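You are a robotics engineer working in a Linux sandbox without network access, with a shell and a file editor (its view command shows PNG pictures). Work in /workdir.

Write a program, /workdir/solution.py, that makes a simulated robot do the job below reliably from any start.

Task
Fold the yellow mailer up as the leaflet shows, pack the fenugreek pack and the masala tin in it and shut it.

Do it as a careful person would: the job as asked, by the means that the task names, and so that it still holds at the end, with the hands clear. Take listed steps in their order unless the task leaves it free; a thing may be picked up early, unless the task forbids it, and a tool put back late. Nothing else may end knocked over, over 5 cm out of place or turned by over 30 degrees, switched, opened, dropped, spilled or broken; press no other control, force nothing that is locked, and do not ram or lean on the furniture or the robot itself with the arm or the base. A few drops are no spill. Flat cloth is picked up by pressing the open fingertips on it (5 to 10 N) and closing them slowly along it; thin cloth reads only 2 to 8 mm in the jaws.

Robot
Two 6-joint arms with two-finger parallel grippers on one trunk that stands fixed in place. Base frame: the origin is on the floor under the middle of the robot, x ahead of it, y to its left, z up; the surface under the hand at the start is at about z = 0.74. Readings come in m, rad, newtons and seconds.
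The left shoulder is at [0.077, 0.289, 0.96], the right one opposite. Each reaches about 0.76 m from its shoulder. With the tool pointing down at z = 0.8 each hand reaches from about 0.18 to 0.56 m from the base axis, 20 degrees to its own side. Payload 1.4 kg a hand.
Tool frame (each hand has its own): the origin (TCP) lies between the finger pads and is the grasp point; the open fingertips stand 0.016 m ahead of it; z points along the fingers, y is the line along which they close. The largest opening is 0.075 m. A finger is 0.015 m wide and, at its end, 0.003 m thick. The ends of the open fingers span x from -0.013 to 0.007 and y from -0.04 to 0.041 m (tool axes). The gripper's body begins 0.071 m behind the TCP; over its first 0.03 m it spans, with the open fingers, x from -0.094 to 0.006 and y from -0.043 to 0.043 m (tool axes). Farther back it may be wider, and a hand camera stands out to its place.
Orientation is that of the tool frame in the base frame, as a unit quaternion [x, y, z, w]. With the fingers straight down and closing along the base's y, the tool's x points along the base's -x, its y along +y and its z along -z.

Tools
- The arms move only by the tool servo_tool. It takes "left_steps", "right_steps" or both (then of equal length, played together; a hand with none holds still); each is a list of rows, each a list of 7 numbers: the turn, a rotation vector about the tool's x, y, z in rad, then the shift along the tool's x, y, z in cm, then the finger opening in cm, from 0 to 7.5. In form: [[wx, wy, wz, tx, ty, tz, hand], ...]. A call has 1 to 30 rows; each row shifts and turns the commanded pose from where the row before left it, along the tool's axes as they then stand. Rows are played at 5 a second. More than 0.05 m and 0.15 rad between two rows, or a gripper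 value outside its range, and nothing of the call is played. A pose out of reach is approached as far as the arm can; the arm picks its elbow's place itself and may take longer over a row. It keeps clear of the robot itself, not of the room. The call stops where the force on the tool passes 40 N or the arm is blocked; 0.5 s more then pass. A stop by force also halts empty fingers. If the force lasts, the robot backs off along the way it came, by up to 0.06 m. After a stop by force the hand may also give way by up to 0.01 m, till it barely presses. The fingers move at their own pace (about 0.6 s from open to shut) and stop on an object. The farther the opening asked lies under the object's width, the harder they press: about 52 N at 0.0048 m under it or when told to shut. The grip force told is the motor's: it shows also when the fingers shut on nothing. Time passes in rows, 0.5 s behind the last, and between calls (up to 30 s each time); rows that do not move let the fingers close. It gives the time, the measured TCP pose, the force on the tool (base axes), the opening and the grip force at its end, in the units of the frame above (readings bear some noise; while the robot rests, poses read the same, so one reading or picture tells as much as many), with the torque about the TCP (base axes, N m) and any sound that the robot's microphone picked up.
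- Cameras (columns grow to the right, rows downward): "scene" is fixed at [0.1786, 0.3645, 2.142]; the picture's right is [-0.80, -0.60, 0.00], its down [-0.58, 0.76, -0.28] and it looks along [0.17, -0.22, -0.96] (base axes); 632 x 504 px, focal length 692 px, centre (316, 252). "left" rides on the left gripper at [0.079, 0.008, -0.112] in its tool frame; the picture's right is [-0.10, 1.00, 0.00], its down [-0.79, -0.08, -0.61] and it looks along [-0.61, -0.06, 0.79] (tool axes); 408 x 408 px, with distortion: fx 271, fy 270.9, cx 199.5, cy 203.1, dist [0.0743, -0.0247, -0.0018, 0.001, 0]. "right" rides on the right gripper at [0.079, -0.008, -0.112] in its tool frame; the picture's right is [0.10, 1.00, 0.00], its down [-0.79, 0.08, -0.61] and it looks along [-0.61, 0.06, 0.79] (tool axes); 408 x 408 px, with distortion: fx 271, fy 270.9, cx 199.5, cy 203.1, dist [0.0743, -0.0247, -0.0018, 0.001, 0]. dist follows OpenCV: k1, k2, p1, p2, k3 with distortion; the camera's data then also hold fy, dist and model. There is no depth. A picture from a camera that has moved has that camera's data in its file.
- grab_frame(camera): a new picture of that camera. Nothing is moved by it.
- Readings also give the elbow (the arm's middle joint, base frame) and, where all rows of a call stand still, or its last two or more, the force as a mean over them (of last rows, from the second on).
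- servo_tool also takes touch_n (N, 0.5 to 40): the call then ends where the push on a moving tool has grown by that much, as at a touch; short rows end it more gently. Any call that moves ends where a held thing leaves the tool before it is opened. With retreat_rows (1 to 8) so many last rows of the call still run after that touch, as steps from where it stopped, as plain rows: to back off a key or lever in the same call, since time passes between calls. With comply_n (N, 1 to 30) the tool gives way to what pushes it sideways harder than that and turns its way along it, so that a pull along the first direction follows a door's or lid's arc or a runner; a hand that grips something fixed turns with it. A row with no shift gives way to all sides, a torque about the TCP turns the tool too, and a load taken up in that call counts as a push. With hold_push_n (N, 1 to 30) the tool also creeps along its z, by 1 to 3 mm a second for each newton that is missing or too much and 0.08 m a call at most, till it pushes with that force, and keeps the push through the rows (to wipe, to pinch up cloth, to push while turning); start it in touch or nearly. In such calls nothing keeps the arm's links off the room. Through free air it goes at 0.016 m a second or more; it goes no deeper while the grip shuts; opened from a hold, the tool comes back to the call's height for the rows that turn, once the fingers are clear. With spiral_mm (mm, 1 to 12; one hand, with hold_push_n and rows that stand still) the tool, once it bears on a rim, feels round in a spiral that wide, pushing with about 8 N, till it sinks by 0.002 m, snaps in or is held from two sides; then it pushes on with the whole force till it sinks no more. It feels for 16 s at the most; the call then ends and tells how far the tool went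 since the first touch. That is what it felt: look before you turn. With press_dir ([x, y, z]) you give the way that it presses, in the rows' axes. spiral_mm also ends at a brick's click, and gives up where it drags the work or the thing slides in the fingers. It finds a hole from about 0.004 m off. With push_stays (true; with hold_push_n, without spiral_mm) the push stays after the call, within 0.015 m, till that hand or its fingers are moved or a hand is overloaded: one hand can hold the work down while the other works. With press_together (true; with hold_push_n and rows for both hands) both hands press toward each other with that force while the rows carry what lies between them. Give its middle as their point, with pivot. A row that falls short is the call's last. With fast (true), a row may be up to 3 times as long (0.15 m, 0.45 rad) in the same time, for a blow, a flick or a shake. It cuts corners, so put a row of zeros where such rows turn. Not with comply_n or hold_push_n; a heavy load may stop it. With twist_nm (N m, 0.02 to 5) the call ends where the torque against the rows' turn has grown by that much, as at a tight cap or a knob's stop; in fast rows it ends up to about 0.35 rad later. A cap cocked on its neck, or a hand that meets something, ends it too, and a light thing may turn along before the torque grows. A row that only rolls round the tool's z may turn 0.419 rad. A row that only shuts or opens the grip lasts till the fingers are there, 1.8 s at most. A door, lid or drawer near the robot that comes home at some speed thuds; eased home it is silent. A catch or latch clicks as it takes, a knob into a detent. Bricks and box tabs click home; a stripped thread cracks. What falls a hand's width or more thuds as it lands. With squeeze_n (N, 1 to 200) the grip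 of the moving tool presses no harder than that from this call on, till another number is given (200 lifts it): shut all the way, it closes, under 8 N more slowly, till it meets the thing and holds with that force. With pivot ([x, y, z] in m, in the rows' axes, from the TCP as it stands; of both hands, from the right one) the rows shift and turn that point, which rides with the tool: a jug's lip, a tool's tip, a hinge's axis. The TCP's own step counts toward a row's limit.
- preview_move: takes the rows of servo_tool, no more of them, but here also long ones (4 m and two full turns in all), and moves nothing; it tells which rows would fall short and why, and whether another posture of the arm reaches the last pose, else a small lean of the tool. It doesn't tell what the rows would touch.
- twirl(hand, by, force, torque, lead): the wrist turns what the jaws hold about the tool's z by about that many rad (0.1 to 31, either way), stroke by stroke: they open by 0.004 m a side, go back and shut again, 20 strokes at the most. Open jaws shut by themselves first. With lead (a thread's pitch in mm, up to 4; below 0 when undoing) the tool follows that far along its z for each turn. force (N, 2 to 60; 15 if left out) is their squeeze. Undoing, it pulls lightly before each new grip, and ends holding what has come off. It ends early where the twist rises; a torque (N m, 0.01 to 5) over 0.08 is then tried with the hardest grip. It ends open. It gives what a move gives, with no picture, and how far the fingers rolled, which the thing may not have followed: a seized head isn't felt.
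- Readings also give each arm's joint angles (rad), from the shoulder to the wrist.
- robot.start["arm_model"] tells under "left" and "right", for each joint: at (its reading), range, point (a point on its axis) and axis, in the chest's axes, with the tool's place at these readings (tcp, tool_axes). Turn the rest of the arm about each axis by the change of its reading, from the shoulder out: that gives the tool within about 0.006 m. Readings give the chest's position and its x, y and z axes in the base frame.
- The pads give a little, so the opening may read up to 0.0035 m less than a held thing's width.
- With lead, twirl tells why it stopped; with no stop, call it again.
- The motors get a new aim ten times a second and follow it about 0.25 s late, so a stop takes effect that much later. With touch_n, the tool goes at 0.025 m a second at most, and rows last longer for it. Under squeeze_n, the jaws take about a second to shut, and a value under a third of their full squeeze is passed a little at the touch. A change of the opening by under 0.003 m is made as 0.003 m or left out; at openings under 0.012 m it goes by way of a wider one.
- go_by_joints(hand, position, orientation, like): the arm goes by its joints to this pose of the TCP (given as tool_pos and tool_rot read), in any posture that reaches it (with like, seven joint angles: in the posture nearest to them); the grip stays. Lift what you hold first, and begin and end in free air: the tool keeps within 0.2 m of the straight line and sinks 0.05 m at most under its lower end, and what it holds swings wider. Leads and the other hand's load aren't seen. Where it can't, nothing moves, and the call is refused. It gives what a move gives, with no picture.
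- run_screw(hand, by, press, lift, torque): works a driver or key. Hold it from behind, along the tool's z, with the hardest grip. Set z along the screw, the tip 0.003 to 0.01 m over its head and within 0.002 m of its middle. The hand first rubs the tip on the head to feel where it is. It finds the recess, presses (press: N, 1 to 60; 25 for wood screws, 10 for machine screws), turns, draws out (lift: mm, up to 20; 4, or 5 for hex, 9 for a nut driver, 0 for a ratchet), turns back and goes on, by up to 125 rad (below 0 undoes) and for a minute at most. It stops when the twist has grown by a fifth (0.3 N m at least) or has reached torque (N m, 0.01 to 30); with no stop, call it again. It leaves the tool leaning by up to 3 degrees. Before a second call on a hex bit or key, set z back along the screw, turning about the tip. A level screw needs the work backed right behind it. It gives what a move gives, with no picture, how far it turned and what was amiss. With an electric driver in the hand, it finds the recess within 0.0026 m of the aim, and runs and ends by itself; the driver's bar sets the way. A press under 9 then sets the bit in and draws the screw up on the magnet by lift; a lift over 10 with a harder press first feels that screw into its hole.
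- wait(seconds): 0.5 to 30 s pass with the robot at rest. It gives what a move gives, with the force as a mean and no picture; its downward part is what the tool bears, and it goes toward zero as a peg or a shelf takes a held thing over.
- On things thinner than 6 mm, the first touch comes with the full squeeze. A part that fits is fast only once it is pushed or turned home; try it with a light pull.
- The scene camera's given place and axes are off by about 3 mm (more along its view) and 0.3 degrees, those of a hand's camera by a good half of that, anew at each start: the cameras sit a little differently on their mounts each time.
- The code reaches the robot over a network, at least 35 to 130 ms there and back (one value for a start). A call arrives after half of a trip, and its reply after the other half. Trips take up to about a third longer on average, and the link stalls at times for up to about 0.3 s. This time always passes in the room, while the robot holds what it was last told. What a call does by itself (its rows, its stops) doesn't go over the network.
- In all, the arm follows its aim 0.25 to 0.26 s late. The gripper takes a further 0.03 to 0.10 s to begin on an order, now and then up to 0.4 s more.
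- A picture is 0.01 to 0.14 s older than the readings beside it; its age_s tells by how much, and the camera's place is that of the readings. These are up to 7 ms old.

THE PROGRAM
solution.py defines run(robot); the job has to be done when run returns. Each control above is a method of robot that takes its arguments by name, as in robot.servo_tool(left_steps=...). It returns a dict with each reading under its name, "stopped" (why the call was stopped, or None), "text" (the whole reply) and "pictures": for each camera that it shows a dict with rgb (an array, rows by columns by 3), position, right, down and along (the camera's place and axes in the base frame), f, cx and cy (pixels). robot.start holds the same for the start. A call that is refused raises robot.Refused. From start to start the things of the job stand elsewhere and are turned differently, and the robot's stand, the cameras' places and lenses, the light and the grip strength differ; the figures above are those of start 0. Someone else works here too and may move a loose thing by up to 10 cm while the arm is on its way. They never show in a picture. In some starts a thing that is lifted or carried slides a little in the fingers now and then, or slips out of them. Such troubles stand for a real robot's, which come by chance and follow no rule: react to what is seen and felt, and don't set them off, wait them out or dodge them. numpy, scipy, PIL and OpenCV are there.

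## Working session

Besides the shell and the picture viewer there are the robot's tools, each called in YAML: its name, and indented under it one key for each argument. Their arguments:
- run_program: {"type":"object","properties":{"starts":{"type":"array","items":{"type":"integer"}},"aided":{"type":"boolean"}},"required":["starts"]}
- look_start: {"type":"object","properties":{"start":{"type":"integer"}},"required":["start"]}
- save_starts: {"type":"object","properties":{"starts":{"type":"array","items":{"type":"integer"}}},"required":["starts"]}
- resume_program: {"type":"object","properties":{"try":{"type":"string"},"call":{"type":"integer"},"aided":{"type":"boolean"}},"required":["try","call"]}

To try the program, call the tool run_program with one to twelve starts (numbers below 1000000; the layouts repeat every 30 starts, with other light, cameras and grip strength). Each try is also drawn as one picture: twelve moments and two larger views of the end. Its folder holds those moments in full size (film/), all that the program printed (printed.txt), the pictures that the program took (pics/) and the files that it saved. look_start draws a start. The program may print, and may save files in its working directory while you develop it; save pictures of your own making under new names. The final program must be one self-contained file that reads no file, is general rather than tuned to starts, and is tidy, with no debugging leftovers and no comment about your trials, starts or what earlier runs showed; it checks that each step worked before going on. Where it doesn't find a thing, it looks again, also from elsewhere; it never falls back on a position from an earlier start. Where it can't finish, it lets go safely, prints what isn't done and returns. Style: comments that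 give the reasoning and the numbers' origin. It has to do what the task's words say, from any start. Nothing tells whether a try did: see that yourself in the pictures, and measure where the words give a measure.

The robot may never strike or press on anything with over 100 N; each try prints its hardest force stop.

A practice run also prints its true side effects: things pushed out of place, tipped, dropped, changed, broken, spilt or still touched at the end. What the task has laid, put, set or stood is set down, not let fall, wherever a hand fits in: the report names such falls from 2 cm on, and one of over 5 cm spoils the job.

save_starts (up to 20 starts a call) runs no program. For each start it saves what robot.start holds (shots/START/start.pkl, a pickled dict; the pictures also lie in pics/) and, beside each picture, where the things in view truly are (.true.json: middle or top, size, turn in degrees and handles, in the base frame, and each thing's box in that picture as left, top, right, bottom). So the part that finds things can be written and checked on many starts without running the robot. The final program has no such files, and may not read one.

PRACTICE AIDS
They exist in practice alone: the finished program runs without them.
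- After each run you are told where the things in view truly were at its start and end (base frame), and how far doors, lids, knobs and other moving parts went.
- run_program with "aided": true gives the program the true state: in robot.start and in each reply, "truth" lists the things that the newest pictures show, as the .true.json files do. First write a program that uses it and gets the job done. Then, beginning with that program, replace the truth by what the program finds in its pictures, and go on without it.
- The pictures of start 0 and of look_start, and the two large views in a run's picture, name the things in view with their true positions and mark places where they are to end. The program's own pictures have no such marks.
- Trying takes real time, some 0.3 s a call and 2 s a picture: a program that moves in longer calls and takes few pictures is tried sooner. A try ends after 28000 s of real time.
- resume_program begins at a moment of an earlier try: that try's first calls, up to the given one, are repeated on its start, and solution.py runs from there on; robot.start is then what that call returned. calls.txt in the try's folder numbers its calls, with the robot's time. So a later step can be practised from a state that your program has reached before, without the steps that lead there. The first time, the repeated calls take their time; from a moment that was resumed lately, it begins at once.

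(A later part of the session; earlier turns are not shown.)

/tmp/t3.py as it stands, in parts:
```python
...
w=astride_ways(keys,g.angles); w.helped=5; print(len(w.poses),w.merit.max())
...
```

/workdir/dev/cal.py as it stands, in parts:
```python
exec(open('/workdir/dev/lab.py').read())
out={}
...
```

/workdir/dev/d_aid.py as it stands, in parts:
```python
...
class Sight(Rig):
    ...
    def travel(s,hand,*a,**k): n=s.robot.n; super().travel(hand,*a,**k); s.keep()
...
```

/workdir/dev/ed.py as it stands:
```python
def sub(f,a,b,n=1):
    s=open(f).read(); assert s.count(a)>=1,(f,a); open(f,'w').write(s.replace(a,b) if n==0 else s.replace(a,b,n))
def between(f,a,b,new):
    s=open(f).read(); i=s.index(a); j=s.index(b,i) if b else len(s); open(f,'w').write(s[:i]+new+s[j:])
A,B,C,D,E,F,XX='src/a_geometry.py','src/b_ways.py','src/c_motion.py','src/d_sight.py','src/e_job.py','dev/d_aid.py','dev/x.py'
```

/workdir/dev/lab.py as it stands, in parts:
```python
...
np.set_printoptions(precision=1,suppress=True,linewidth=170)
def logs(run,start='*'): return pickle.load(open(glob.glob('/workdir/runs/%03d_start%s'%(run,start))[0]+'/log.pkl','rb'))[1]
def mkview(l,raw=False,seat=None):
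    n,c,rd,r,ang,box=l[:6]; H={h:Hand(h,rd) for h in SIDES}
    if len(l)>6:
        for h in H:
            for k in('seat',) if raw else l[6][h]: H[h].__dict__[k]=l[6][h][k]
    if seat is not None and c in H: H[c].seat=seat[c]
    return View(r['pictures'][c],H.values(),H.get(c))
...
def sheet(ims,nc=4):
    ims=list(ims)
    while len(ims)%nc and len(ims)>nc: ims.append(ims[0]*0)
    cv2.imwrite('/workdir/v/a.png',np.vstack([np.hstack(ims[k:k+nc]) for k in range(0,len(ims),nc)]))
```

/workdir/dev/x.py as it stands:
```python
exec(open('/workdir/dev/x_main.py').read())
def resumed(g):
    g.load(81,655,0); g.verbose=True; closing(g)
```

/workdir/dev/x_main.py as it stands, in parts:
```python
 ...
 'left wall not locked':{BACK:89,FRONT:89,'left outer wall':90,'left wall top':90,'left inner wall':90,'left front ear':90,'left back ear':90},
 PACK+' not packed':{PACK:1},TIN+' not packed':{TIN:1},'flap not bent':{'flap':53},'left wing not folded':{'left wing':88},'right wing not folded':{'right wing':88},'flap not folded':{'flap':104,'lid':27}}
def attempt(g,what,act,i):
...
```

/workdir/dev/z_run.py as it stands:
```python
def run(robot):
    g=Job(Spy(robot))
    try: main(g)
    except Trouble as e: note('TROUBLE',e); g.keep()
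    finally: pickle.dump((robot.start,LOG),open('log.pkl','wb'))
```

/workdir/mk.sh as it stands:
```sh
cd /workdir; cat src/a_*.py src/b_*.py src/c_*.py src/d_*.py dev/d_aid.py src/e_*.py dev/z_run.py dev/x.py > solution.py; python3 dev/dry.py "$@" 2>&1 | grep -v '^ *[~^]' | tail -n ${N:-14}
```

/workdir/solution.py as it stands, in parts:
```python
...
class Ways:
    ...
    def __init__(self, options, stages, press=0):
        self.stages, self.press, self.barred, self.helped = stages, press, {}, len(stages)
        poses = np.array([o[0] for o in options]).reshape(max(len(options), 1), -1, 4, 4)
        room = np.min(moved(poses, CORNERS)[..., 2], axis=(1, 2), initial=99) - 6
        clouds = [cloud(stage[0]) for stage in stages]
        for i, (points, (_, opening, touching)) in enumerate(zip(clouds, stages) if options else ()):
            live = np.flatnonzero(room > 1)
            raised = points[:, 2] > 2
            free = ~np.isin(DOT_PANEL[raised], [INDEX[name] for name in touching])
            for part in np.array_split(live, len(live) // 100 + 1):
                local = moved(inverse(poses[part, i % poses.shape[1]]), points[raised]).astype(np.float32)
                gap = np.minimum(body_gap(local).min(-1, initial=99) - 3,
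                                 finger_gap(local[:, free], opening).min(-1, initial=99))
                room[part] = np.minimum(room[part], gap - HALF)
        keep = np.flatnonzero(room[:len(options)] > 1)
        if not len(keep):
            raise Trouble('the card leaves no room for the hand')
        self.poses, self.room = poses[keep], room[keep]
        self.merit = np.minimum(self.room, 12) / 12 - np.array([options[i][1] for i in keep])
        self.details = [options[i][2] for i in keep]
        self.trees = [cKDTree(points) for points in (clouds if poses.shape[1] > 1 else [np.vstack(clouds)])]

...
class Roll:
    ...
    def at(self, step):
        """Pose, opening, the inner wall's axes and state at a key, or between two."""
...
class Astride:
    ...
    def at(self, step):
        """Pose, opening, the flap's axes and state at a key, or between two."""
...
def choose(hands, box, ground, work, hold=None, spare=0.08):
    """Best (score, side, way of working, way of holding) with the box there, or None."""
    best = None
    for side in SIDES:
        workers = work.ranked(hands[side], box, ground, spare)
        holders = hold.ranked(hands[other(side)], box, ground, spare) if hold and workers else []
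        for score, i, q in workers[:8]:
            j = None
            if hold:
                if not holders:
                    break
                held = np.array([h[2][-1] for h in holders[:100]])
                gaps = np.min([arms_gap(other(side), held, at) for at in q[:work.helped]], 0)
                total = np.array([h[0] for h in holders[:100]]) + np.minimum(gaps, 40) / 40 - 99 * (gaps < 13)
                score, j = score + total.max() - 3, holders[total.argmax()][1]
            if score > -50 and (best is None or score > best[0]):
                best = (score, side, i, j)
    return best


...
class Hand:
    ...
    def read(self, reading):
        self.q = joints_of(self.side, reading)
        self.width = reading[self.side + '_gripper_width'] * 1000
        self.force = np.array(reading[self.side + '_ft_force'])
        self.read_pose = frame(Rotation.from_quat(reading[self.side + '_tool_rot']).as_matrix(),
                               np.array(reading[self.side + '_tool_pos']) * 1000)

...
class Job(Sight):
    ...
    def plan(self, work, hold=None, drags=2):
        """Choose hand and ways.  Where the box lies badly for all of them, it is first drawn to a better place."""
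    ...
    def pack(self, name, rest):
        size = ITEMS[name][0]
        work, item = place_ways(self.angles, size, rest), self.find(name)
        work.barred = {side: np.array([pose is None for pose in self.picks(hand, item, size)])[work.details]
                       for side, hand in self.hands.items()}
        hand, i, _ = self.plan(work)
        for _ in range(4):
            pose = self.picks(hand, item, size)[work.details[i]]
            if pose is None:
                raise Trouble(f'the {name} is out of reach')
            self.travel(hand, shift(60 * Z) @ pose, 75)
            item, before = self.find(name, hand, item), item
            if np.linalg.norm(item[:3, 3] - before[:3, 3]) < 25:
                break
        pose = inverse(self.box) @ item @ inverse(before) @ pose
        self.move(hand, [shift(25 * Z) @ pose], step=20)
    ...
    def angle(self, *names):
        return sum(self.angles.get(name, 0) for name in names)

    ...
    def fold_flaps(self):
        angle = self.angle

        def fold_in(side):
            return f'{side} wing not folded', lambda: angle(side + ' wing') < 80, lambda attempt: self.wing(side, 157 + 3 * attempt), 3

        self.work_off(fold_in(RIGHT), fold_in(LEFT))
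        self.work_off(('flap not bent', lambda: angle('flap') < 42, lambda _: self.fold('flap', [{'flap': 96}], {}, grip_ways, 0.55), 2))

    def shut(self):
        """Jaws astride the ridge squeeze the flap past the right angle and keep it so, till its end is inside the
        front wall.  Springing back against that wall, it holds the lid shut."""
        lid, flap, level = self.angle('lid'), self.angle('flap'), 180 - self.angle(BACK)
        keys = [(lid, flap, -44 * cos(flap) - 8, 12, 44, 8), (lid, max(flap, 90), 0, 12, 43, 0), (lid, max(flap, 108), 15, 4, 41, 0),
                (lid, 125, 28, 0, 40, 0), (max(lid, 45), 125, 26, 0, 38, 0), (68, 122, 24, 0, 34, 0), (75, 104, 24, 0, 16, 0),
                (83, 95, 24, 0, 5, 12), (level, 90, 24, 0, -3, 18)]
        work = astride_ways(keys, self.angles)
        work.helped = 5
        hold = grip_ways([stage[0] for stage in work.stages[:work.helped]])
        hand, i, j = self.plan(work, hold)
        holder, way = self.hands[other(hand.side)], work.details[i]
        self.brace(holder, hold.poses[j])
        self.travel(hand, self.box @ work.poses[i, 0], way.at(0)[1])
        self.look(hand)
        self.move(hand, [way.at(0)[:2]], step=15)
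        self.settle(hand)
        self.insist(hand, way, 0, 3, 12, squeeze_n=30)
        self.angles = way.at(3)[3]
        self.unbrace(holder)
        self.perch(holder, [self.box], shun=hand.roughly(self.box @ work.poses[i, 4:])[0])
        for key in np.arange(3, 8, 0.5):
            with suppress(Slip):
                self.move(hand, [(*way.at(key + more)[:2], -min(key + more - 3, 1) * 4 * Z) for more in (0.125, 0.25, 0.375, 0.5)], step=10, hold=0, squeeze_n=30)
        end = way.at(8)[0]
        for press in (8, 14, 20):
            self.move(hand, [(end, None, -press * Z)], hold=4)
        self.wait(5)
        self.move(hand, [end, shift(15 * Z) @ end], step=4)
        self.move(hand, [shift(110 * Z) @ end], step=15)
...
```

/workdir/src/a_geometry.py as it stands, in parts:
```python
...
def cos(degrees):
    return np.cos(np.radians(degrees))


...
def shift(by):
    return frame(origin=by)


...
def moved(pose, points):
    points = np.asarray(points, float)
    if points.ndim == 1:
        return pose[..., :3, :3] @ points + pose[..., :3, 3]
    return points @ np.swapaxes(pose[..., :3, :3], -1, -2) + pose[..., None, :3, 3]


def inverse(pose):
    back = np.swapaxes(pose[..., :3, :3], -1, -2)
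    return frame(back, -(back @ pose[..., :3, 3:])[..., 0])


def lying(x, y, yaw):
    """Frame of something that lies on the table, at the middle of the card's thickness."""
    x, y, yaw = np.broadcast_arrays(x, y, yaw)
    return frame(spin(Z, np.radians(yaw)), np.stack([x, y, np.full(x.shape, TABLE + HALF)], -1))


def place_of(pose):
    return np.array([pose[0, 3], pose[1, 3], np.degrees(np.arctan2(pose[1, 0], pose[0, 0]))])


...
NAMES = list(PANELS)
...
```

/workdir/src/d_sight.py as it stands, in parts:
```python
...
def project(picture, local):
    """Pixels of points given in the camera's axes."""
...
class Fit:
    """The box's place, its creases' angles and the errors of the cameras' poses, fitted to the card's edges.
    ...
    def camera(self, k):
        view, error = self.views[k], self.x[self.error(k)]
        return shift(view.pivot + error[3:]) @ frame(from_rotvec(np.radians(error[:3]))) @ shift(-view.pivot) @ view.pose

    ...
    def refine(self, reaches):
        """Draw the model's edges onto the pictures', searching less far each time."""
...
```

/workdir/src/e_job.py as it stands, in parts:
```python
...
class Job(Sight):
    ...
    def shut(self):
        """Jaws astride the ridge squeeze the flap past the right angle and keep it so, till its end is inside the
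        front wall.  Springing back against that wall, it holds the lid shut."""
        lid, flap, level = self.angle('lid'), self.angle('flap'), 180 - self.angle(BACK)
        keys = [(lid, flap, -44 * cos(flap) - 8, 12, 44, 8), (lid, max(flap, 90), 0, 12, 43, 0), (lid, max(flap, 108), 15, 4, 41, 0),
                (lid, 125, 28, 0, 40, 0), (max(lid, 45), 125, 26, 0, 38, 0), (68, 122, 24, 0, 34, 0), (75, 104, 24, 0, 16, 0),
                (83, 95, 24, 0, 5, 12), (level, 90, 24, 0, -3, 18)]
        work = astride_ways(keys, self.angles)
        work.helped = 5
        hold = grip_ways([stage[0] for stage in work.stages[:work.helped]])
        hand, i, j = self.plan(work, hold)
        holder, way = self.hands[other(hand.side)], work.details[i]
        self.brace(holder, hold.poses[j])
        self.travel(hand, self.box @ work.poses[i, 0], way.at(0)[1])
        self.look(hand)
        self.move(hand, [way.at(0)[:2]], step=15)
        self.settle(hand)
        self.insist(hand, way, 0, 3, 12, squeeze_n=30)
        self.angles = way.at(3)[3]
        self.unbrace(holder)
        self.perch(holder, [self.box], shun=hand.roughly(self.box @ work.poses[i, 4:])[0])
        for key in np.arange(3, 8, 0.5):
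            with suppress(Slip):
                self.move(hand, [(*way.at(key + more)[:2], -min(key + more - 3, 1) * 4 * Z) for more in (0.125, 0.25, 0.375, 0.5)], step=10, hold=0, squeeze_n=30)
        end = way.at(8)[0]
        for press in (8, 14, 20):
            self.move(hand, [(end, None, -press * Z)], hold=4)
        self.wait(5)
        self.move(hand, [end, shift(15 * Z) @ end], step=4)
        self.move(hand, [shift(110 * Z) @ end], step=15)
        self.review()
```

```bash
cd /workdir; python3 - <<'E'
exec(open('/workdir/dev/ed.py').read())
sub(B,"self.stages, self.press, self.barred, self.helped = stages, press, {}, len(stages)","self.stages, self.press, self.barred = stages, press, {}")
sub(B,"for at in q[:work.helped]], 0)","for at in q], 0)")
between(E,"        work.helped = 5\n","        self.travel(hand, self.box @ work.poses[i, 0], way.at(0)[1])","""        hand, i, _ = self.plan(work)
        way = work.details[i]
""")
between(E,"        self.angles = way.at(3)[3]","        for key in np.arange(3, 8","")
sub(E,"[{'flap': 96}], {}, grip_ways, 0.55)","[{'flap': 50, 'lid': -14}, {'flap': 96, 'lid': -14}], {}, grip_ways, 0.55)")
sub(E,"lambda: angle('flap') < 42,","lambda: angle('flap') < 42 or angle('lid') > 9,")
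sub(E,"""(lid, max(flap, 90), 0, 12, 43, 0), (lid, max(flap, 108), 15, 4, 41, 0),
                (lid, 125, 28, 0, 40, 0), (max(lid, 45), 125""","""(lid, max(flap, 90), 0, 10, 43, 0), (lid, max(flap, 108), 15, 4, 41, 0),
                (lid, 125, 28, 0, 40, 0), (45, 125""")
E
cat src/a_*.py src/b_*.py src/c_*.py src/d_*.py dev/d_aid.py src/e_*.py dev/z_run.py dev/x.py > solution.py;  RES=1 N=30 sh mk.sh 0
```

```text
-- flap not bent 0
plan 0.88 right room 9 [-40 -64 79 h-2 l-30,-3] [58 33 217 h10 l45,-7]
-- flap not bent 1
plan 1.34 left room 8 [86 -64 79 h2 l30,-3] [-63 8 194 h-27 l-30,-51]
TROUBLE flap not bent
-- shut 0
drag [ 376.  205. -106.] [ 420.  200. -125.]
plan 1.94 left room 23 [0 25 211 h0 l-0,-12]
dry ok 159 s sim, 11 s cpu
```

resume_program:
  try: "081_start0"
  call: 655
  aided: true

```text
start 0: the program ran to its end; ended at 1717 s after 61 calls; force stops 0; side effects: none; picture: runs/088_start0/film.png
truly, at the start (base frame, m): yellow mailer middle [0.398, 0.166, 0.741], turned -63.0 degrees; fenugreek pack middle [0.498, -0.222, 0.758], turned -40.0 degrees; yellow mailer inside top [0.402, 0.168, 0.743], turned -63.0 degrees; masala tin middle [0.438, -0.294, 0.758], turned -40.0 degrees; yellow mailer front wall middle [0.316, 0.124, 0.741], turned to 0.0 degrees (shut 90.0, open 0.0); yellow mailer right front ear middle [0.374, 0.011, 0.741], turned to -0.0 degrees (shut 90.0, open 0.0); yellow mailer left front ear middle [0.259, 0.238, 0.741], turned to -0.0 degrees (shut 90.0, open 0.0); yellow mailer right outer wall middle [0.459, 0.046, 0.741], turned to 0.0 degrees (shut 90.0, open 0.0); yellow mailer left outer wall middle [0.338, 0.287, 0.741], turned to 0.0 degrees (shut 90.0, open 0.0); yellow mailer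 back wall middle [0.482, 0.208, 0.741], turned to -0.0 degrees (shut 90.0, open 0.0); yellow mailer right wall top middle [0.475, 0.015, 0.741], turned to 0.0 degrees (shut 90.0, open 0.0); yellow mailer left wall top middle [0.322, 0.318, 0.741], turned to 0.0 degrees (shut 90.0, open 0.0); yellow mailer right inner wall middle [0.491, -0.016, 0.741], turned to 0.0 degrees (shut 90.0, open 0.0); yellow mailer right back ear middle [0.538, 0.094, 0.741], turned to 0.0 degrees (shut 90.0, open 0.0); yellow mailer left inner wall middle [0.306, 0.348, 0.741], turned to 0.0 degrees (shut 90.0, open 0.0); yellow mailer left back ear middle [0.423, 0.321, 0.741], turned to 0.0 degrees (shut 90.0, open 0.0)
truly, at the end (base frame, m): yellow mailer middle [0.392, 0.111, 0.741], turned -115.0 degrees; fenugreek pack middle [0.384, 0.114, 0.752], turned 62.0 degrees; masala tin middle [0.386, 0.116, 0.77], turned 65.0 degrees; yellow mailer tuck flap middle [0.331, 0.14, 0.86], turned to 49.4 degrees (shut 90.0, open 0.0); yellow mailer right wall top middle [0.349, 0.02, 0.805], turned to 87.7 degrees (shut 90.0, open 0.0); yellow mailer right lid wing middle [0.349, 0.029, 0.817], turned to 88.2 degrees (shut 90.0, open 0.0); bamboo board middle [0.472, -0.257, 0.744], turned -39.0 degrees; yellow mailer left lid wing middle [0.428, 0.196, 0.817], turned to 88.2 degrees (shut 90.0, open 0.0); yellow mailer left wall top middle [0.435, 0.202, 0.804], turned to 93.6 degrees (shut 90.0, open 0.0); yellow mailer right outer wall middle [0.348, 0.017, 0.773], turned to 89.6 degrees (shut 90.0, open 0.0); yellow mailer right inner wall middle [0.351, 0.024, 0.774], turned to 91.7 degrees (shut 90.0, open 0.0); yellow mailer left outer wall middle [0.436, 0.205, 0.773], turned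 to 89.6 degrees (shut 90.0, open 0.0); yellow mailer front wall middle [0.337, 0.137, 0.773], turned to 91.0 degrees (shut 90.0, open 0.0); yellow mailer lid middle [0.401, 0.107, 0.837], turned to 56.4 degrees (shut 90.0, open 0.0); yellow mailer back wall middle [0.447, 0.085, 0.773], turned to 91.2 degrees (shut 90.0, open 0.0); yellow t-shirt middle [0.633, -0.491, 0.772], its own corners (two of the hem, then the upper outer ends) [[0.554, -0.495, 0.741], [0.626, -0.487, 0.741], [0.682, -0.589, 0.741], [0.578, -0.414, 0.741]], the middle of its top edge [0.717, -0.514, 0.745], 21% lying open
truly, parts that move: yellow mailer front wall turns from 90 (shut) to 0 (open) degrees: 0 at the start, 0 to 91.2 on the way, 91 at the end; yellow mailer right front ear turns from 90 (shut) to 0 (open) degrees: -0 at the start, -0 to 89.6 on the way, 89.5 at the end; yellow mailer left front ear turns from 90 (shut) to 0 (open) degrees: -0 at the start, -0 to 89.8 on the way, 89.6 at the end; yellow mailer right outer wall turns from 90 (shut) to 0 (open) degrees: 0 at the start, 0 to 89.6 on the way, 89.6 at the end; yellow mailer left outer wall turns from 90 (shut) to 0 (open) degrees: 0 at the start, 0 to 90.2 on the way, 89.6 at the end; yellow mailer back wall turns from 90 (shut) to 0 (open) degrees: -0 at the start, -0 to 91.2 on the way, 91.2 at the end; yellow mailer right wall top turns from 90 (shut) to 0 (open) degrees: 0 at the start, 0 to 87.8 on the way, 87.7 at the end; yellow mailer left wall top turns from 90 (shut) to 0 (open) degrees: 0 at the start, 0 to 94.4 on the way, 93.6 at the end
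```

```bash
cd /workdir; grep -vE "settle|look|item seen" runs/088_start0/out.txt | cut -c1-130 | head -130
```

```text
-- flap not bent 0
plan 0.88 right room 9 [-40 -64 79 h-2 l-30,-3] [58 33 217 h10 l45,-7]
658 l -18 -68 46 F -1 -1 5 w44 FW=89 RFE=90 LFE=90 ROW=90 LOW=90 BW=89 RWT=88 LWT=93 RIW=92 RBE=90 LIW=86 LBE=90 LLW=85 L=12 RLW=8
659 l -21 -65 44 F 1 1 17 w3 B(-2 -2 2) tilt2 FW=91
662 r 62 31 212 F 5 -1 -1 w44 tilt2
663 r 59 31 214 F 3 -1 1 w2 tilt2 TF=-2
664 r 61 53 185 F -1 -2 3 w2 FW=89 BW=86 L=-4 TF=89
666 r 62 70 204 F 2 -1 0 w2 L=-7 TF=54
667 r 88 45 228 F -3 1 -0 w26 BW=89 L=1 TF=43
668 l -47 -60 82 F 1 -0 -1 w26 B(0 3 -2)
673 == t=1628 [ 377.  205. -106.] B(0 3 -2)
-- shut 0
drag [ 377.  205. -106.] [ 380.  120. -115.]
677 r 54 -66 46 F 4 -0 2 w45 
678 r 52 -66 43 F 3 1 1 w3 B(-0 -3 0)
679 r 126 -49 41 F -6 0 1 w3 B(82 18 -9)
680 r 69 -64 80 F 1 -1 -0 w26 B(2 -8 0)
685 == t=1654 [ 372.  121. -115.] B(2 -8 0)
plan 1.30 right room 12 [0 56 221 h2 l30,-2]
688 r 2 53 219 F 1 -0 2 w37 
690 r 0 45 202 F -7 2 4 w51 L=7 TF=58
691 r -0 40 189 F -5 1 4 w54 L=9 TF=76
692 r 0 40 182 F 1 -2 6 w51 TF=83
693 r -5 45 179 F 3 -2 4 w45 B(-7 10 -1) TF=86
694 r -6 46 173 F 7 -4 4 w42 B(-7 10 -1) TF=97
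695 r -6 51 164 F 7 -5 3 w37 B(-7 11 -1) TF=117
696 r -8 5 148 F -6 0 5 w34 B(-7 11 -1) BW=91 L=30 RLW=85 TF=109
697 r 2 -25 108 F -1 -0 4 w34 B(1 16 0) LLW=88 L=60 RLW=88 TF=100
698 r 2 -30 105 F -0 -0 6 w31 B(1 17 0) L=62
699 r 6 -40 74 F -1 -0 4 w31 B(2 22 0) L=79 TF=82
700 r 6 -41 69 F -0 0 -1 w29 B(2 22 0) FW=90 L=85 TF=63
701 r 7 -42 71 F -0 0 0 w29 B(2 22 0) TF=60
702 r 7 -45 71 F 1 0 1 w32 B(3 22 0) TF=55
703 r 6 -47 71 F 5 -0 6 w38 B(2 23 0) L=86 TF=50
704 r 6 -48 71 F 7 -1 7 w41 B(2 23 0)
705 r 6 -49 71 F 7 -1 11 w44 B(2 23 0) TF=47
706 r 8 -50 69 F 1 -1 14 w44 B(2 23 0) TF=43
707 r 9 -50 67 F 1 -1 18 w44 B(2 23 0) TF=38
708 r 8 -50 67 F -0 -1 18 w44 B(2 23 0) TF=36
709 wait B(2 23 0) TF=33
710 r 1 -51 77 F 0 1 -1 w44 B(1 22 0) TF=49
711 r 0 -53 170 F 0 1 -2 w44 B(1 22 0) L=56
716 == t=1716 [ 392.  111. -115.] B(1 22 0)
```

```bash
cd /workdir; python3 - <<'E'
exec(open('/workdir/dev/ed.py').read())
between(E,"        keys = [(lid, flap, -44 * cos","        work = astride_ways","""        keys = [(lid, flap, -44 * cos(flap) - 8, 12, 44, 8), (lid, max(flap, 90), 0, 8, 44, 0), (lid, max(flap, 112), 20, 2, 45, 0),
                (lid, 139, 37, 0, 46, 0), (45, 139, 37, 0, 46, 0), (70, 136, 36, 0, 44, 0), (76, 104, 30, 0, 20, 0),
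                (83, 95, 26, 0, 6, 12), (level, 90, 24, 0, -3, 18)]
""")
sub(E,"-min(key + more - 3, 1) * 4 * Z)","-min(key + more - 3, 1) * 2 * Z)")
sub(E,"{'flap': 96, 'lid': -14}], {}, grip_ways, 0.55)","{'flap': 100, 'lid': -10}], {}, grip_ways, 0.55)")
sub(E,"{'flap': 50, 'lid': -14}","{'flap': 50, 'lid': -12}")
sub(E,"angle('flap') < 42 or","angle('flap') < 35 or")
sub('dev/x_main.py',"'flap not bent':{'flap':53}","'flap not bent':{'flap':48,'lid':1}")
E
RES=1 N=30 sh mk.sh 0
```

```text
-- flap not bent 0
plan 0.71 right room 17 [-40 -64 79 h-2 l-30,-3] [44 32 220 h10 l45,-7]
-- shut 0
drag [ 376.  205. -106.] [400. 160. -65.]
plan 1.53 left room 15 [0 56 218 h179 l-20,-1]
dry ok 137 s sim, 8 s cpu
```

resume_program:
  try: "081_start0"
  call: 655
  aided: true

```text
start 0: the program ran to its end; ended at 1733 s after 75 calls; force stops 0; side effects: none; picture: runs/089_start0/film.png
truly, at the start (base frame, m): yellow mailer middle [0.398, 0.166, 0.741], turned -63.0 degrees; fenugreek pack middle [0.498, -0.222, 0.758], turned -40.0 degrees; yellow mailer inside top [0.402, 0.168, 0.743], turned -63.0 degrees; masala tin middle [0.438, -0.294, 0.758], turned -40.0 degrees; yellow mailer front wall middle [0.316, 0.124, 0.741], turned to 0.0 degrees (shut 90.0, open 0.0); yellow mailer right front ear middle [0.374, 0.011, 0.741], turned to -0.0 degrees (shut 90.0, open 0.0); yellow mailer left front ear middle [0.259, 0.238, 0.741], turned to -0.0 degrees (shut 90.0, open 0.0); yellow mailer right outer wall middle [0.459, 0.046, 0.741], turned to 0.0 degrees (shut 90.0, open 0.0); yellow mailer left outer wall middle [0.338, 0.287, 0.741], turned to 0.0 degrees (shut 90.0, open 0.0); yellow mailer back wall middle [0.482, 0.208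, 0.741], turned to -0.0 degrees (shut 90.0, open 0.0); yellow mailer right wall top middle [0.475, 0.015, 0.741], turned to 0.0 degrees (shut 90.0, open 0.0); yellow mailer left wall top middle [0.322, 0.318, 0.741], turned to 0.0 degrees (shut 90.0, open 0.0); yellow mailer right inner wall middle [0.491, -0.016, 0.741], turned to 0.0 degrees (shut 90.0, open 0.0); yellow mailer right back ear middle [0.538, 0.094, 0.741], turned to 0.0 degrees (shut 90.0, open 0.0); yellow mailer left inner wall middle [0.306, 0.348, 0.741], turned to 0.0 degrees (shut 90.0, open 0.0); yellow mailer left back ear middle [0.423, 0.321, 0.741], turned to 0.0 degrees (shut 90.0, open 0.0)
truly, at the end (base frame, m): yellow mailer right wall top middle [0.345, 0.096, 0.805], turned to 87.7 degrees (shut 90.0, open 0.0); yellow mailer right outer wall middle [0.345, 0.093, 0.773], turned to 89.6 degrees (shut 90.0, open 0.0); yellow mailer right lid wing middle [0.345, 0.104, 0.779], turned to 89.1 degrees (shut 90.0, open 0.0); yellow mailer right inner wall middle [0.345, 0.1, 0.774], turned to 91.7 degrees (shut 90.0, open 0.0); yellow mailer left wall top middle [0.334, 0.296, 0.804], turned to 93.6 degrees (shut 90.0, open 0.0); yellow mailer left lid wing middle [0.335, 0.289, 0.779], turned to 89.0 degrees (shut 90.0, open 0.0); yellow mailer left outer wall middle [0.334, 0.3, 0.773], turned to 89.6 degrees (shut 90.0, open 0.0); yellow mailer left inner wall middle [0.334, 0.293, 0.773], turned to 85.7 degrees (shut 90.0, open 0.0); yellow mailer lid middle [0.34, 0.196, 0.802], turned to 91.0 degrees (shut 90.0, open 0.0); yellow mailer front wall middle [0.278, 0.193, 0.773], turned to 89.2 degrees (shut 90.0, open 0.0); yellow mailer tuck flap middle [0.281, 0.193, 0.772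], turned to 88.6 degrees (shut 90.0, open 0.0); yellow mailer back wall middle [0.4, 0.2, 0.773], turned to 91.2 degrees (shut 90.0, open 0.0); bamboo board middle [0.472, -0.257, 0.744], turned -39.0 degrees
truly, parts that move: yellow mailer front wall turns from 90 (shut) to 0 (open) degrees: 0 at the start, 0 to 91.2 on the way, 89.2 at the end; yellow mailer right front ear turns from 90 (shut) to 0 (open) degrees: -0 at the start, -0 to 89.6 on the way, 89.5 at the end; yellow mailer left front ear turns from 90 (shut) to 0 (open) degrees: -0 at the start, -0 to 89.6 on the way, 89.5 at the end; yellow mailer right outer wall turns from 90 (shut) to 0 (open) degrees: 0 at the start, 0 to 89.6 on the way, 89.6 at the end; yellow mailer left outer wall turns from 90 (shut) to 0 (open) degrees: 0 at the start, 0 to 89.6 on the way, 89.6 at the end; yellow mailer back wall turns from 90 (shut) to 0 (open) degrees: -0 at the start, -0 to 91.2 on the way, 91.2 at the end; yellow mailer right wall top turns from 90 (shut) to 0 (open) degrees: 0 at the start, 0 to 87.8 on the way, 87.7 at the end; yellow mailer left wall top turns from 90 (shut) to 0 (open) degrees: 0 at the start, 0 to 94.9 on the way, 93.6 at the end
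```

```bash
cd /workdir; grep -vE "settle|look|item seen" runs/089_start0/out.txt | cut -c1-130 | tail -n +5 | head -130
```

```text
662 r 48 30 215 F 5 -1 -1 w44 tilt2
663 r 45 30 216 F 3 -2 1 w2 tilt2 L=10
664 r 46 41 183 F 4 -2 3 w2 FW=89 BW=86 L=-0 TF=94
666 r 47 60 206 F 3 -1 0 w2 L=-5 TF=54
667 r 73 35 226 F -3 2 -1 w26 B(0 -2 -1) BW=89 L=2 TF=44
668 l -46 -60 82 F 1 -0 -0 w26 B(2 1 -2) LWT=95
673 == t=1628 [ 376.  205. -106.] B(2 1 -2)
-- shut 0
drag [ 376.  205. -106.] [340. 160. -95.]
677 r 57 -65 40 F 5 -0 1 w45 
678 r 54 -65 40 F 3 1 1 w3 B(1 -2 -1)
679 r 118 -75 39 F -6 0 1 w3 B(52 -27 11)
680 r 63 -63 84 F 0 -1 -1 w27 B(-2 -4 0)
684 == t=1647 [336. 162. -95.] B(-2 -4 0)
drag [336. 162. -95.] [340. 200. -85.]
689 r 13 -64 40 F 7 -1 0 w43 
690 r 9 -63 41 F 6 -2 1 w3 
691 r -18 -60 41 F 8 -2 0 w3 B(-38 2 9)
692 r 21 -64 78 F -2 -0 -0 w27 
696 == t=1672 [341. 200. -86.] 
plan 1.42 left room 20 [0 54 220 h180 l-0,-4]
700 l -0 53 219 F 2 4 1 w37 
705 l 1 45 204 F 1 1 3 w50 L=6 TF=51
706 l -1 37 184 F 2 2 4 w53 L=9 TF=78
707 l -2 38 176 F 0 -2 4 w50 TF=90
708 l -2 39 166 F -1 -6 3 w47 TF=108
709 l -2 47 157 F 0 1 6 w41 tilt1 TF=130
710 l -1 53 148 F -1 -5 2 w33 tilt5 TF=140
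711 l -2 16 135 F 1 3 2 w33 B(-2 2 -0) BW=91 L=21
712 l -2 4 125 F -1 4 5 w33 B(-2 1 -0) tilt1 L=31 RLW=86 TF=147
713 l -3 -16 96 F -1 -0 6 w33 B(-2 1 -0) LLW=88 L=53 RLW=88 TF=141
714 l -3 -25 74 F 1 1 3 w33 B(-2 1 -0) L=71 TF=138
715 l 3 -23 87 F -0 -0 0 w34 B(3 3 -0) L=63 TF=132
716 l 3 -29 84 F -0 -1 1 w34 B(3 4 -0) L=68 TF=124
717 l 2 -33 82 F -1 -2 2 w35 B(3 3 -0) L=72 TF=119
718 l 2 -38 78 F -1 -2 3 w39 B(4 3 -0) L=76 TF=103
719 l 1 -41 72 F -0 -2 2 w42 B(4 2 -0) L=82 TF=97
720 l 1 -42 66 F -1 -1 2 w42 B(4 2 -0) L=87 TF=93
721 l 1 -46 60 F 2 1 9 w42 B(4 -1 -1) L=91 TF=89
722 l 1 -46 59 F 1 0 13 w42 B(4 -1 -1)
723 l 1 -46 59 F 0 -0 19 w42 B(4 -1 -1)
725 l -4 -51 81 F 0 -1 -3 w42 B(4 -1 -1)
726 l -5 -51 176 F 1 -0 -2 w42 B(4 -1 -1)
730 == t=1733 [340. 196. -87.] B(4 -1 -1)
```

View /workdir/runs/089_start0/film.png

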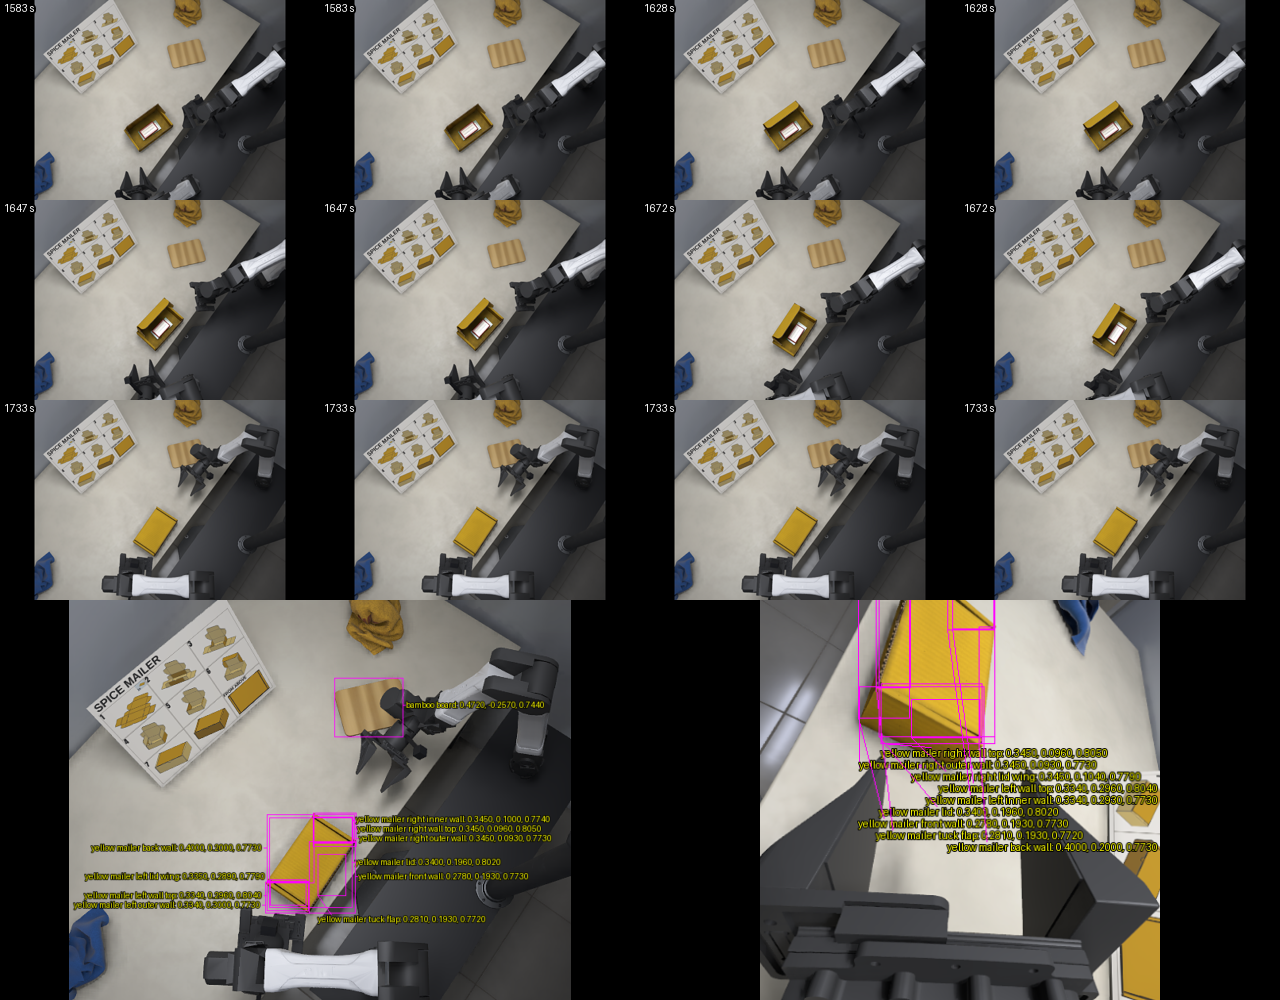

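```bash
cd /workdir; cat > dev/sets.py <<'E'
# survey sets out of the logs
exec(open('/workdir/dev/lab.py').read())
import re
def ops(run,start):
    o={}; cur='start'; tilt={}
    for l in open(glob.glob('/workdir/runs/%03d_start%s'%(run,start))[0]+'/out.txt'):
        if l.startswith('--'): cur=op=l[3:].strip()
        if l.startswith('drag'): cur='drag'
        if l.startswith('TROUBLE'): cur='trouble '+op
        m=re.match(r'(\d+) == ',l)
        if m:
            t=re.search(r'tilt(\d+)',l); o[int(m[1])]=(cur,int(t[1]) if t else 0); cur=op if cur=='drag' else cur
    return o
def sets(run,start):
    L=logs(run,start); O=ops(run,start); out=[]; off=None
    idx=[i for i in range(len(L)-2) if [l[1] for l in L[i:i+3]]==['scene','left','right']]
    for i in idx:
        n=L[i+2][0]; op,tilt=O.get(n,('?',0)); ang=dict(L[i+2][4]); box=L[i+2][5]
        if tilt>6 and 'floor' not in ang: ang['floor']=tilt; box=box@shift((0,-61.5*(1-cos(tilt)),0))
        out.append(dict(run=run,start=start,n=n,op=op,L=L[i:i+3],ang=ang,box=box,had=L[i][7],hadang=L[i][8]))
    return out
def short(n): return {'flap':'TF','floor':'B'}.get(n,''.join(w[0] for w in n.replace('wing','lid wing').split()).upper())
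def vec(a): return np.array([a.get(n,0) for n in NAMES],float)
E
cat > /tmp/t4.py <<'E'
exec(open('/workdir/dev/sets.py').read())
rng=np.random.default_rng(0); R=[]
for s in map(int,sys.argv[1:]):
    S=sets(83,s); t=time.time()
    for d in S:
        V=[mkview(l) for l in d['L']]; a=vec(d['ang'])
        f=Fit(V,place_of(d['box'])+rng.normal(0,1,3)*(3,3,1),dict(zip(NAMES,a+rng.normal(0,3,len(a))*(np.arange(len(a))>0)*np.array([0.3 if n in('back wall','lid') else 1 for n in NAMES]))),[8,8,3,.1]+[6]*(len(NAMES)-1)).refine((10,8,6,4,3,3,2,2))
        R.append((s,d['n'],d['op'],f.x[:3]-place_of(d['box']),f.x[3:3+len(NAMES)]-a,np.sqrt(np.diag(np.linalg.inv(f.sureness)))[3:3+len(NAMES)],[f.met[f.view_of==k].mean() if (f.view_of==k).any() else 0 for k in range(3)],a))
    r=[x for x in R if x[0]==s]
    print(s,len(S),'%.2f s'%((time.time()-t)/len(S)),'pose',np.mean([x[3] for x in r],0),np.std([x[3] for x in r],0),'met',(np.mean([x[6] for x in r],0)*100).round(),(np.min([x[6] for x in r],0)*100).round())
E_=np.array([x[4] for x in R]); Sd=np.array([x[5] for x in R]); A_=np.array([x[7] for x in R])
for i,n in enumerate(NAMES):
    up=A_[:,i]>15
    print('%-4s'%short(n),*['| n%3d mean %4.1f sd %4.1f max %4.1f sig %.1f'%(m.sum(),E_[m,i].mean(),E_[m,i].std(),abs(E_[m,i]).max(),np.median(Sd[m,i])) for m in (~up,up) if m.any()])
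E
export OMP_NUM_THREADS=1 OPENBLAS_NUM_THREADS=1; python3 /tmp/t4.py 1 2 3 7 9 12 17
```

```text
1 22 0.14 s pose [-7.3  3.1  0.2] [0.5 0.9 0.3] met [86. 83. 84.] [69. 67. 68.]
2 29 0.13 s pose [ 8.2 -5.   0.2] [0.6 1.2 0.2] met [86. 83. 85.] [66. 65. 70.]
3 22 0.14 s pose [-0.5 -3.  -0.1] [0.4 0.5 0.2] met [90. 85. 83.] [75. 64. 62.]
7 26 0.13 s pose [ 0.5 -7.7 -0.2] [0.4 0.5 0.3] met [88. 78. 81.] [73.  7. 69.]
9 33 0.14 s pose [ 0.4  2.5 -0.2] [0.7 0.8 0.3] met [90. 85. 88.] [69. 67. 71.]
12 26 0.14 s pose [-5.9  3.2  0.2] [0.4 0.4 0.3] met [94. 81. 84.] [78. 71. 73.]
17 22 0.14 s pose [ 4.8 -0.5  0.2] [0.4 0.5 0.2] met [91. 80. 89.] [79. 63. 78.]
B    | n176 mean  0.0 sd  0.0 max  0.1 sig 0.1 | n  4 mean -0.0 sd  0.0 max  0.1 sig 0.1
FW   | n 29 mean -0.2 sd  2.2 max  6.7 sig 0.8 | n151 mean -0.3 sd  1.2 max  4.6 sig 0.3
BW   | n  7 mean  1.3 sd  1.8 max  4.4 sig 0.9 | n173 mean  0.1 sd  1.1 max  3.5 sig 0.5
L    | n178 mean -1.3 sd  1.5 max  5.5 sig 0.8 | n  2 mean  2.8 sd  0.9 max  3.7 sig 0.5
TF   | n176 mean  0.9 sd  1.6 max  7.1 sig 1.0 | n  4 mean -0.0 sd  0.3 max  0.6 sig 0.7
LFE  | n 74 mean  0.4 sd  1.5 max  5.9 sig 0.8 | n106 mean  0.5 sd  1.7 max  9.1 sig 0.8
LBE  | n 88 mean -0.7 sd  1.2 max  4.7 sig 0.9 | n 92 mean  0.5 sd  1.9 max  8.1 sig 0.7
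LOW  | n127 mean -0.7 sd  1.1 max  5.2 sig 0.8 | n 53 mean -0.9 sd  1.1 max  4.0 sig 0.5
LWT  | n151 mean -0.4 sd  2.4 max  5.6 sig 4.1 | n 29 mean  1.1 sd  4.2 max  9.1 sig 3.8
LIW  | n151 mean  0.7 sd  2.4 max  5.9 sig 4.1 | n 29 mean  0.7 sd  3.4 max  7.3 sig 3.7
LLW  | n174 mean  0.1 sd  1.2 max  4.2 sig 0.9 | n  6 mean -0.5 sd  0.9 max  1.5 sig 0.8
RFE  | n 96 mean -0.3 sd  1.7 max  6.2 sig 0.8 | n 84 mean  0.3 sd  2.1 max  6.9 sig 0.8
RBE  | n103 mean -0.9 sd  1.7 max  4.6 sig 0.8 | n 77 mean -0.7 sd  2.6 max 11.2 sig 0.8
ROW  | n127 mean -0.5 sd  1.3 max  7.6 sig 0.8 | n 53 mean -0.5 sd  1.2 max  4.2 sig 0.5
RWT  | n133 mean -0.4 sd  2.3 max  8.2 sig 4.2 | n 47 mean  1.0 sd  3.2 max  7.5 sig 3.7
RIW  | n138 mean  0.2 sd  2.2 max  6.0 sig 4.2 | n 42 mean -0.0 sd  2.9 max  5.5 sig 3.6
RLW  | n172 mean  0.2 sd  1.3 max  6.2 sig 0.9 | n  8 mean -2.4 sd  1.4 max  4.7 sig 1.0
```

```bash
cd /workdir; cat > /tmp/t5.py <<'E'
exec(open('/workdir/dev/sets.py').read())
ims=[]
for run,s in ((83,9),(81,0)):
  for d in sets(run,s):
    if 'packed' in d['op']:
        V=[mkview(l) for l in d['L']]; f=Fit(V,place_of(d['box']),d['ang'],[8,8,3,.1]+[3]*16).refine((8,6,4,3,2,2))
        for k,v in enumerate(V):
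            c=project(v.picture,moved(inverse(f.camera(k)),moved(lying(*f.x[:3]),(0,0,30)))); z=2.6 if k==0 else 1.7
            M=np.array([[z,0,160-c[0]*z],[0,z,160-c[1]*z]]); im=cv2.warpAffine(v.picture['rgb'][...,::-1],M,(320,320),flags=cv2.INTER_CUBIC)
            ims.append(im)
        print(run,s,d['n'],d['op'])
sheet(ims,3)
E
python3 /tmp/t5.py
```

```text
83 9 412 fenugreek pack not packed 0
83 9 436 masala tin not packed 0Traceback (most recent call last):
  File "/tmp/t5.py", line 4, in <module>
    for d in sets(run,s):
             ~~~~^^^^^^^
  File "<string>", line 15, in sets
  File "<string>", line 12, in ops
UnboundLocalError: cannot access local variable 'op' where it is not associated with a value
```

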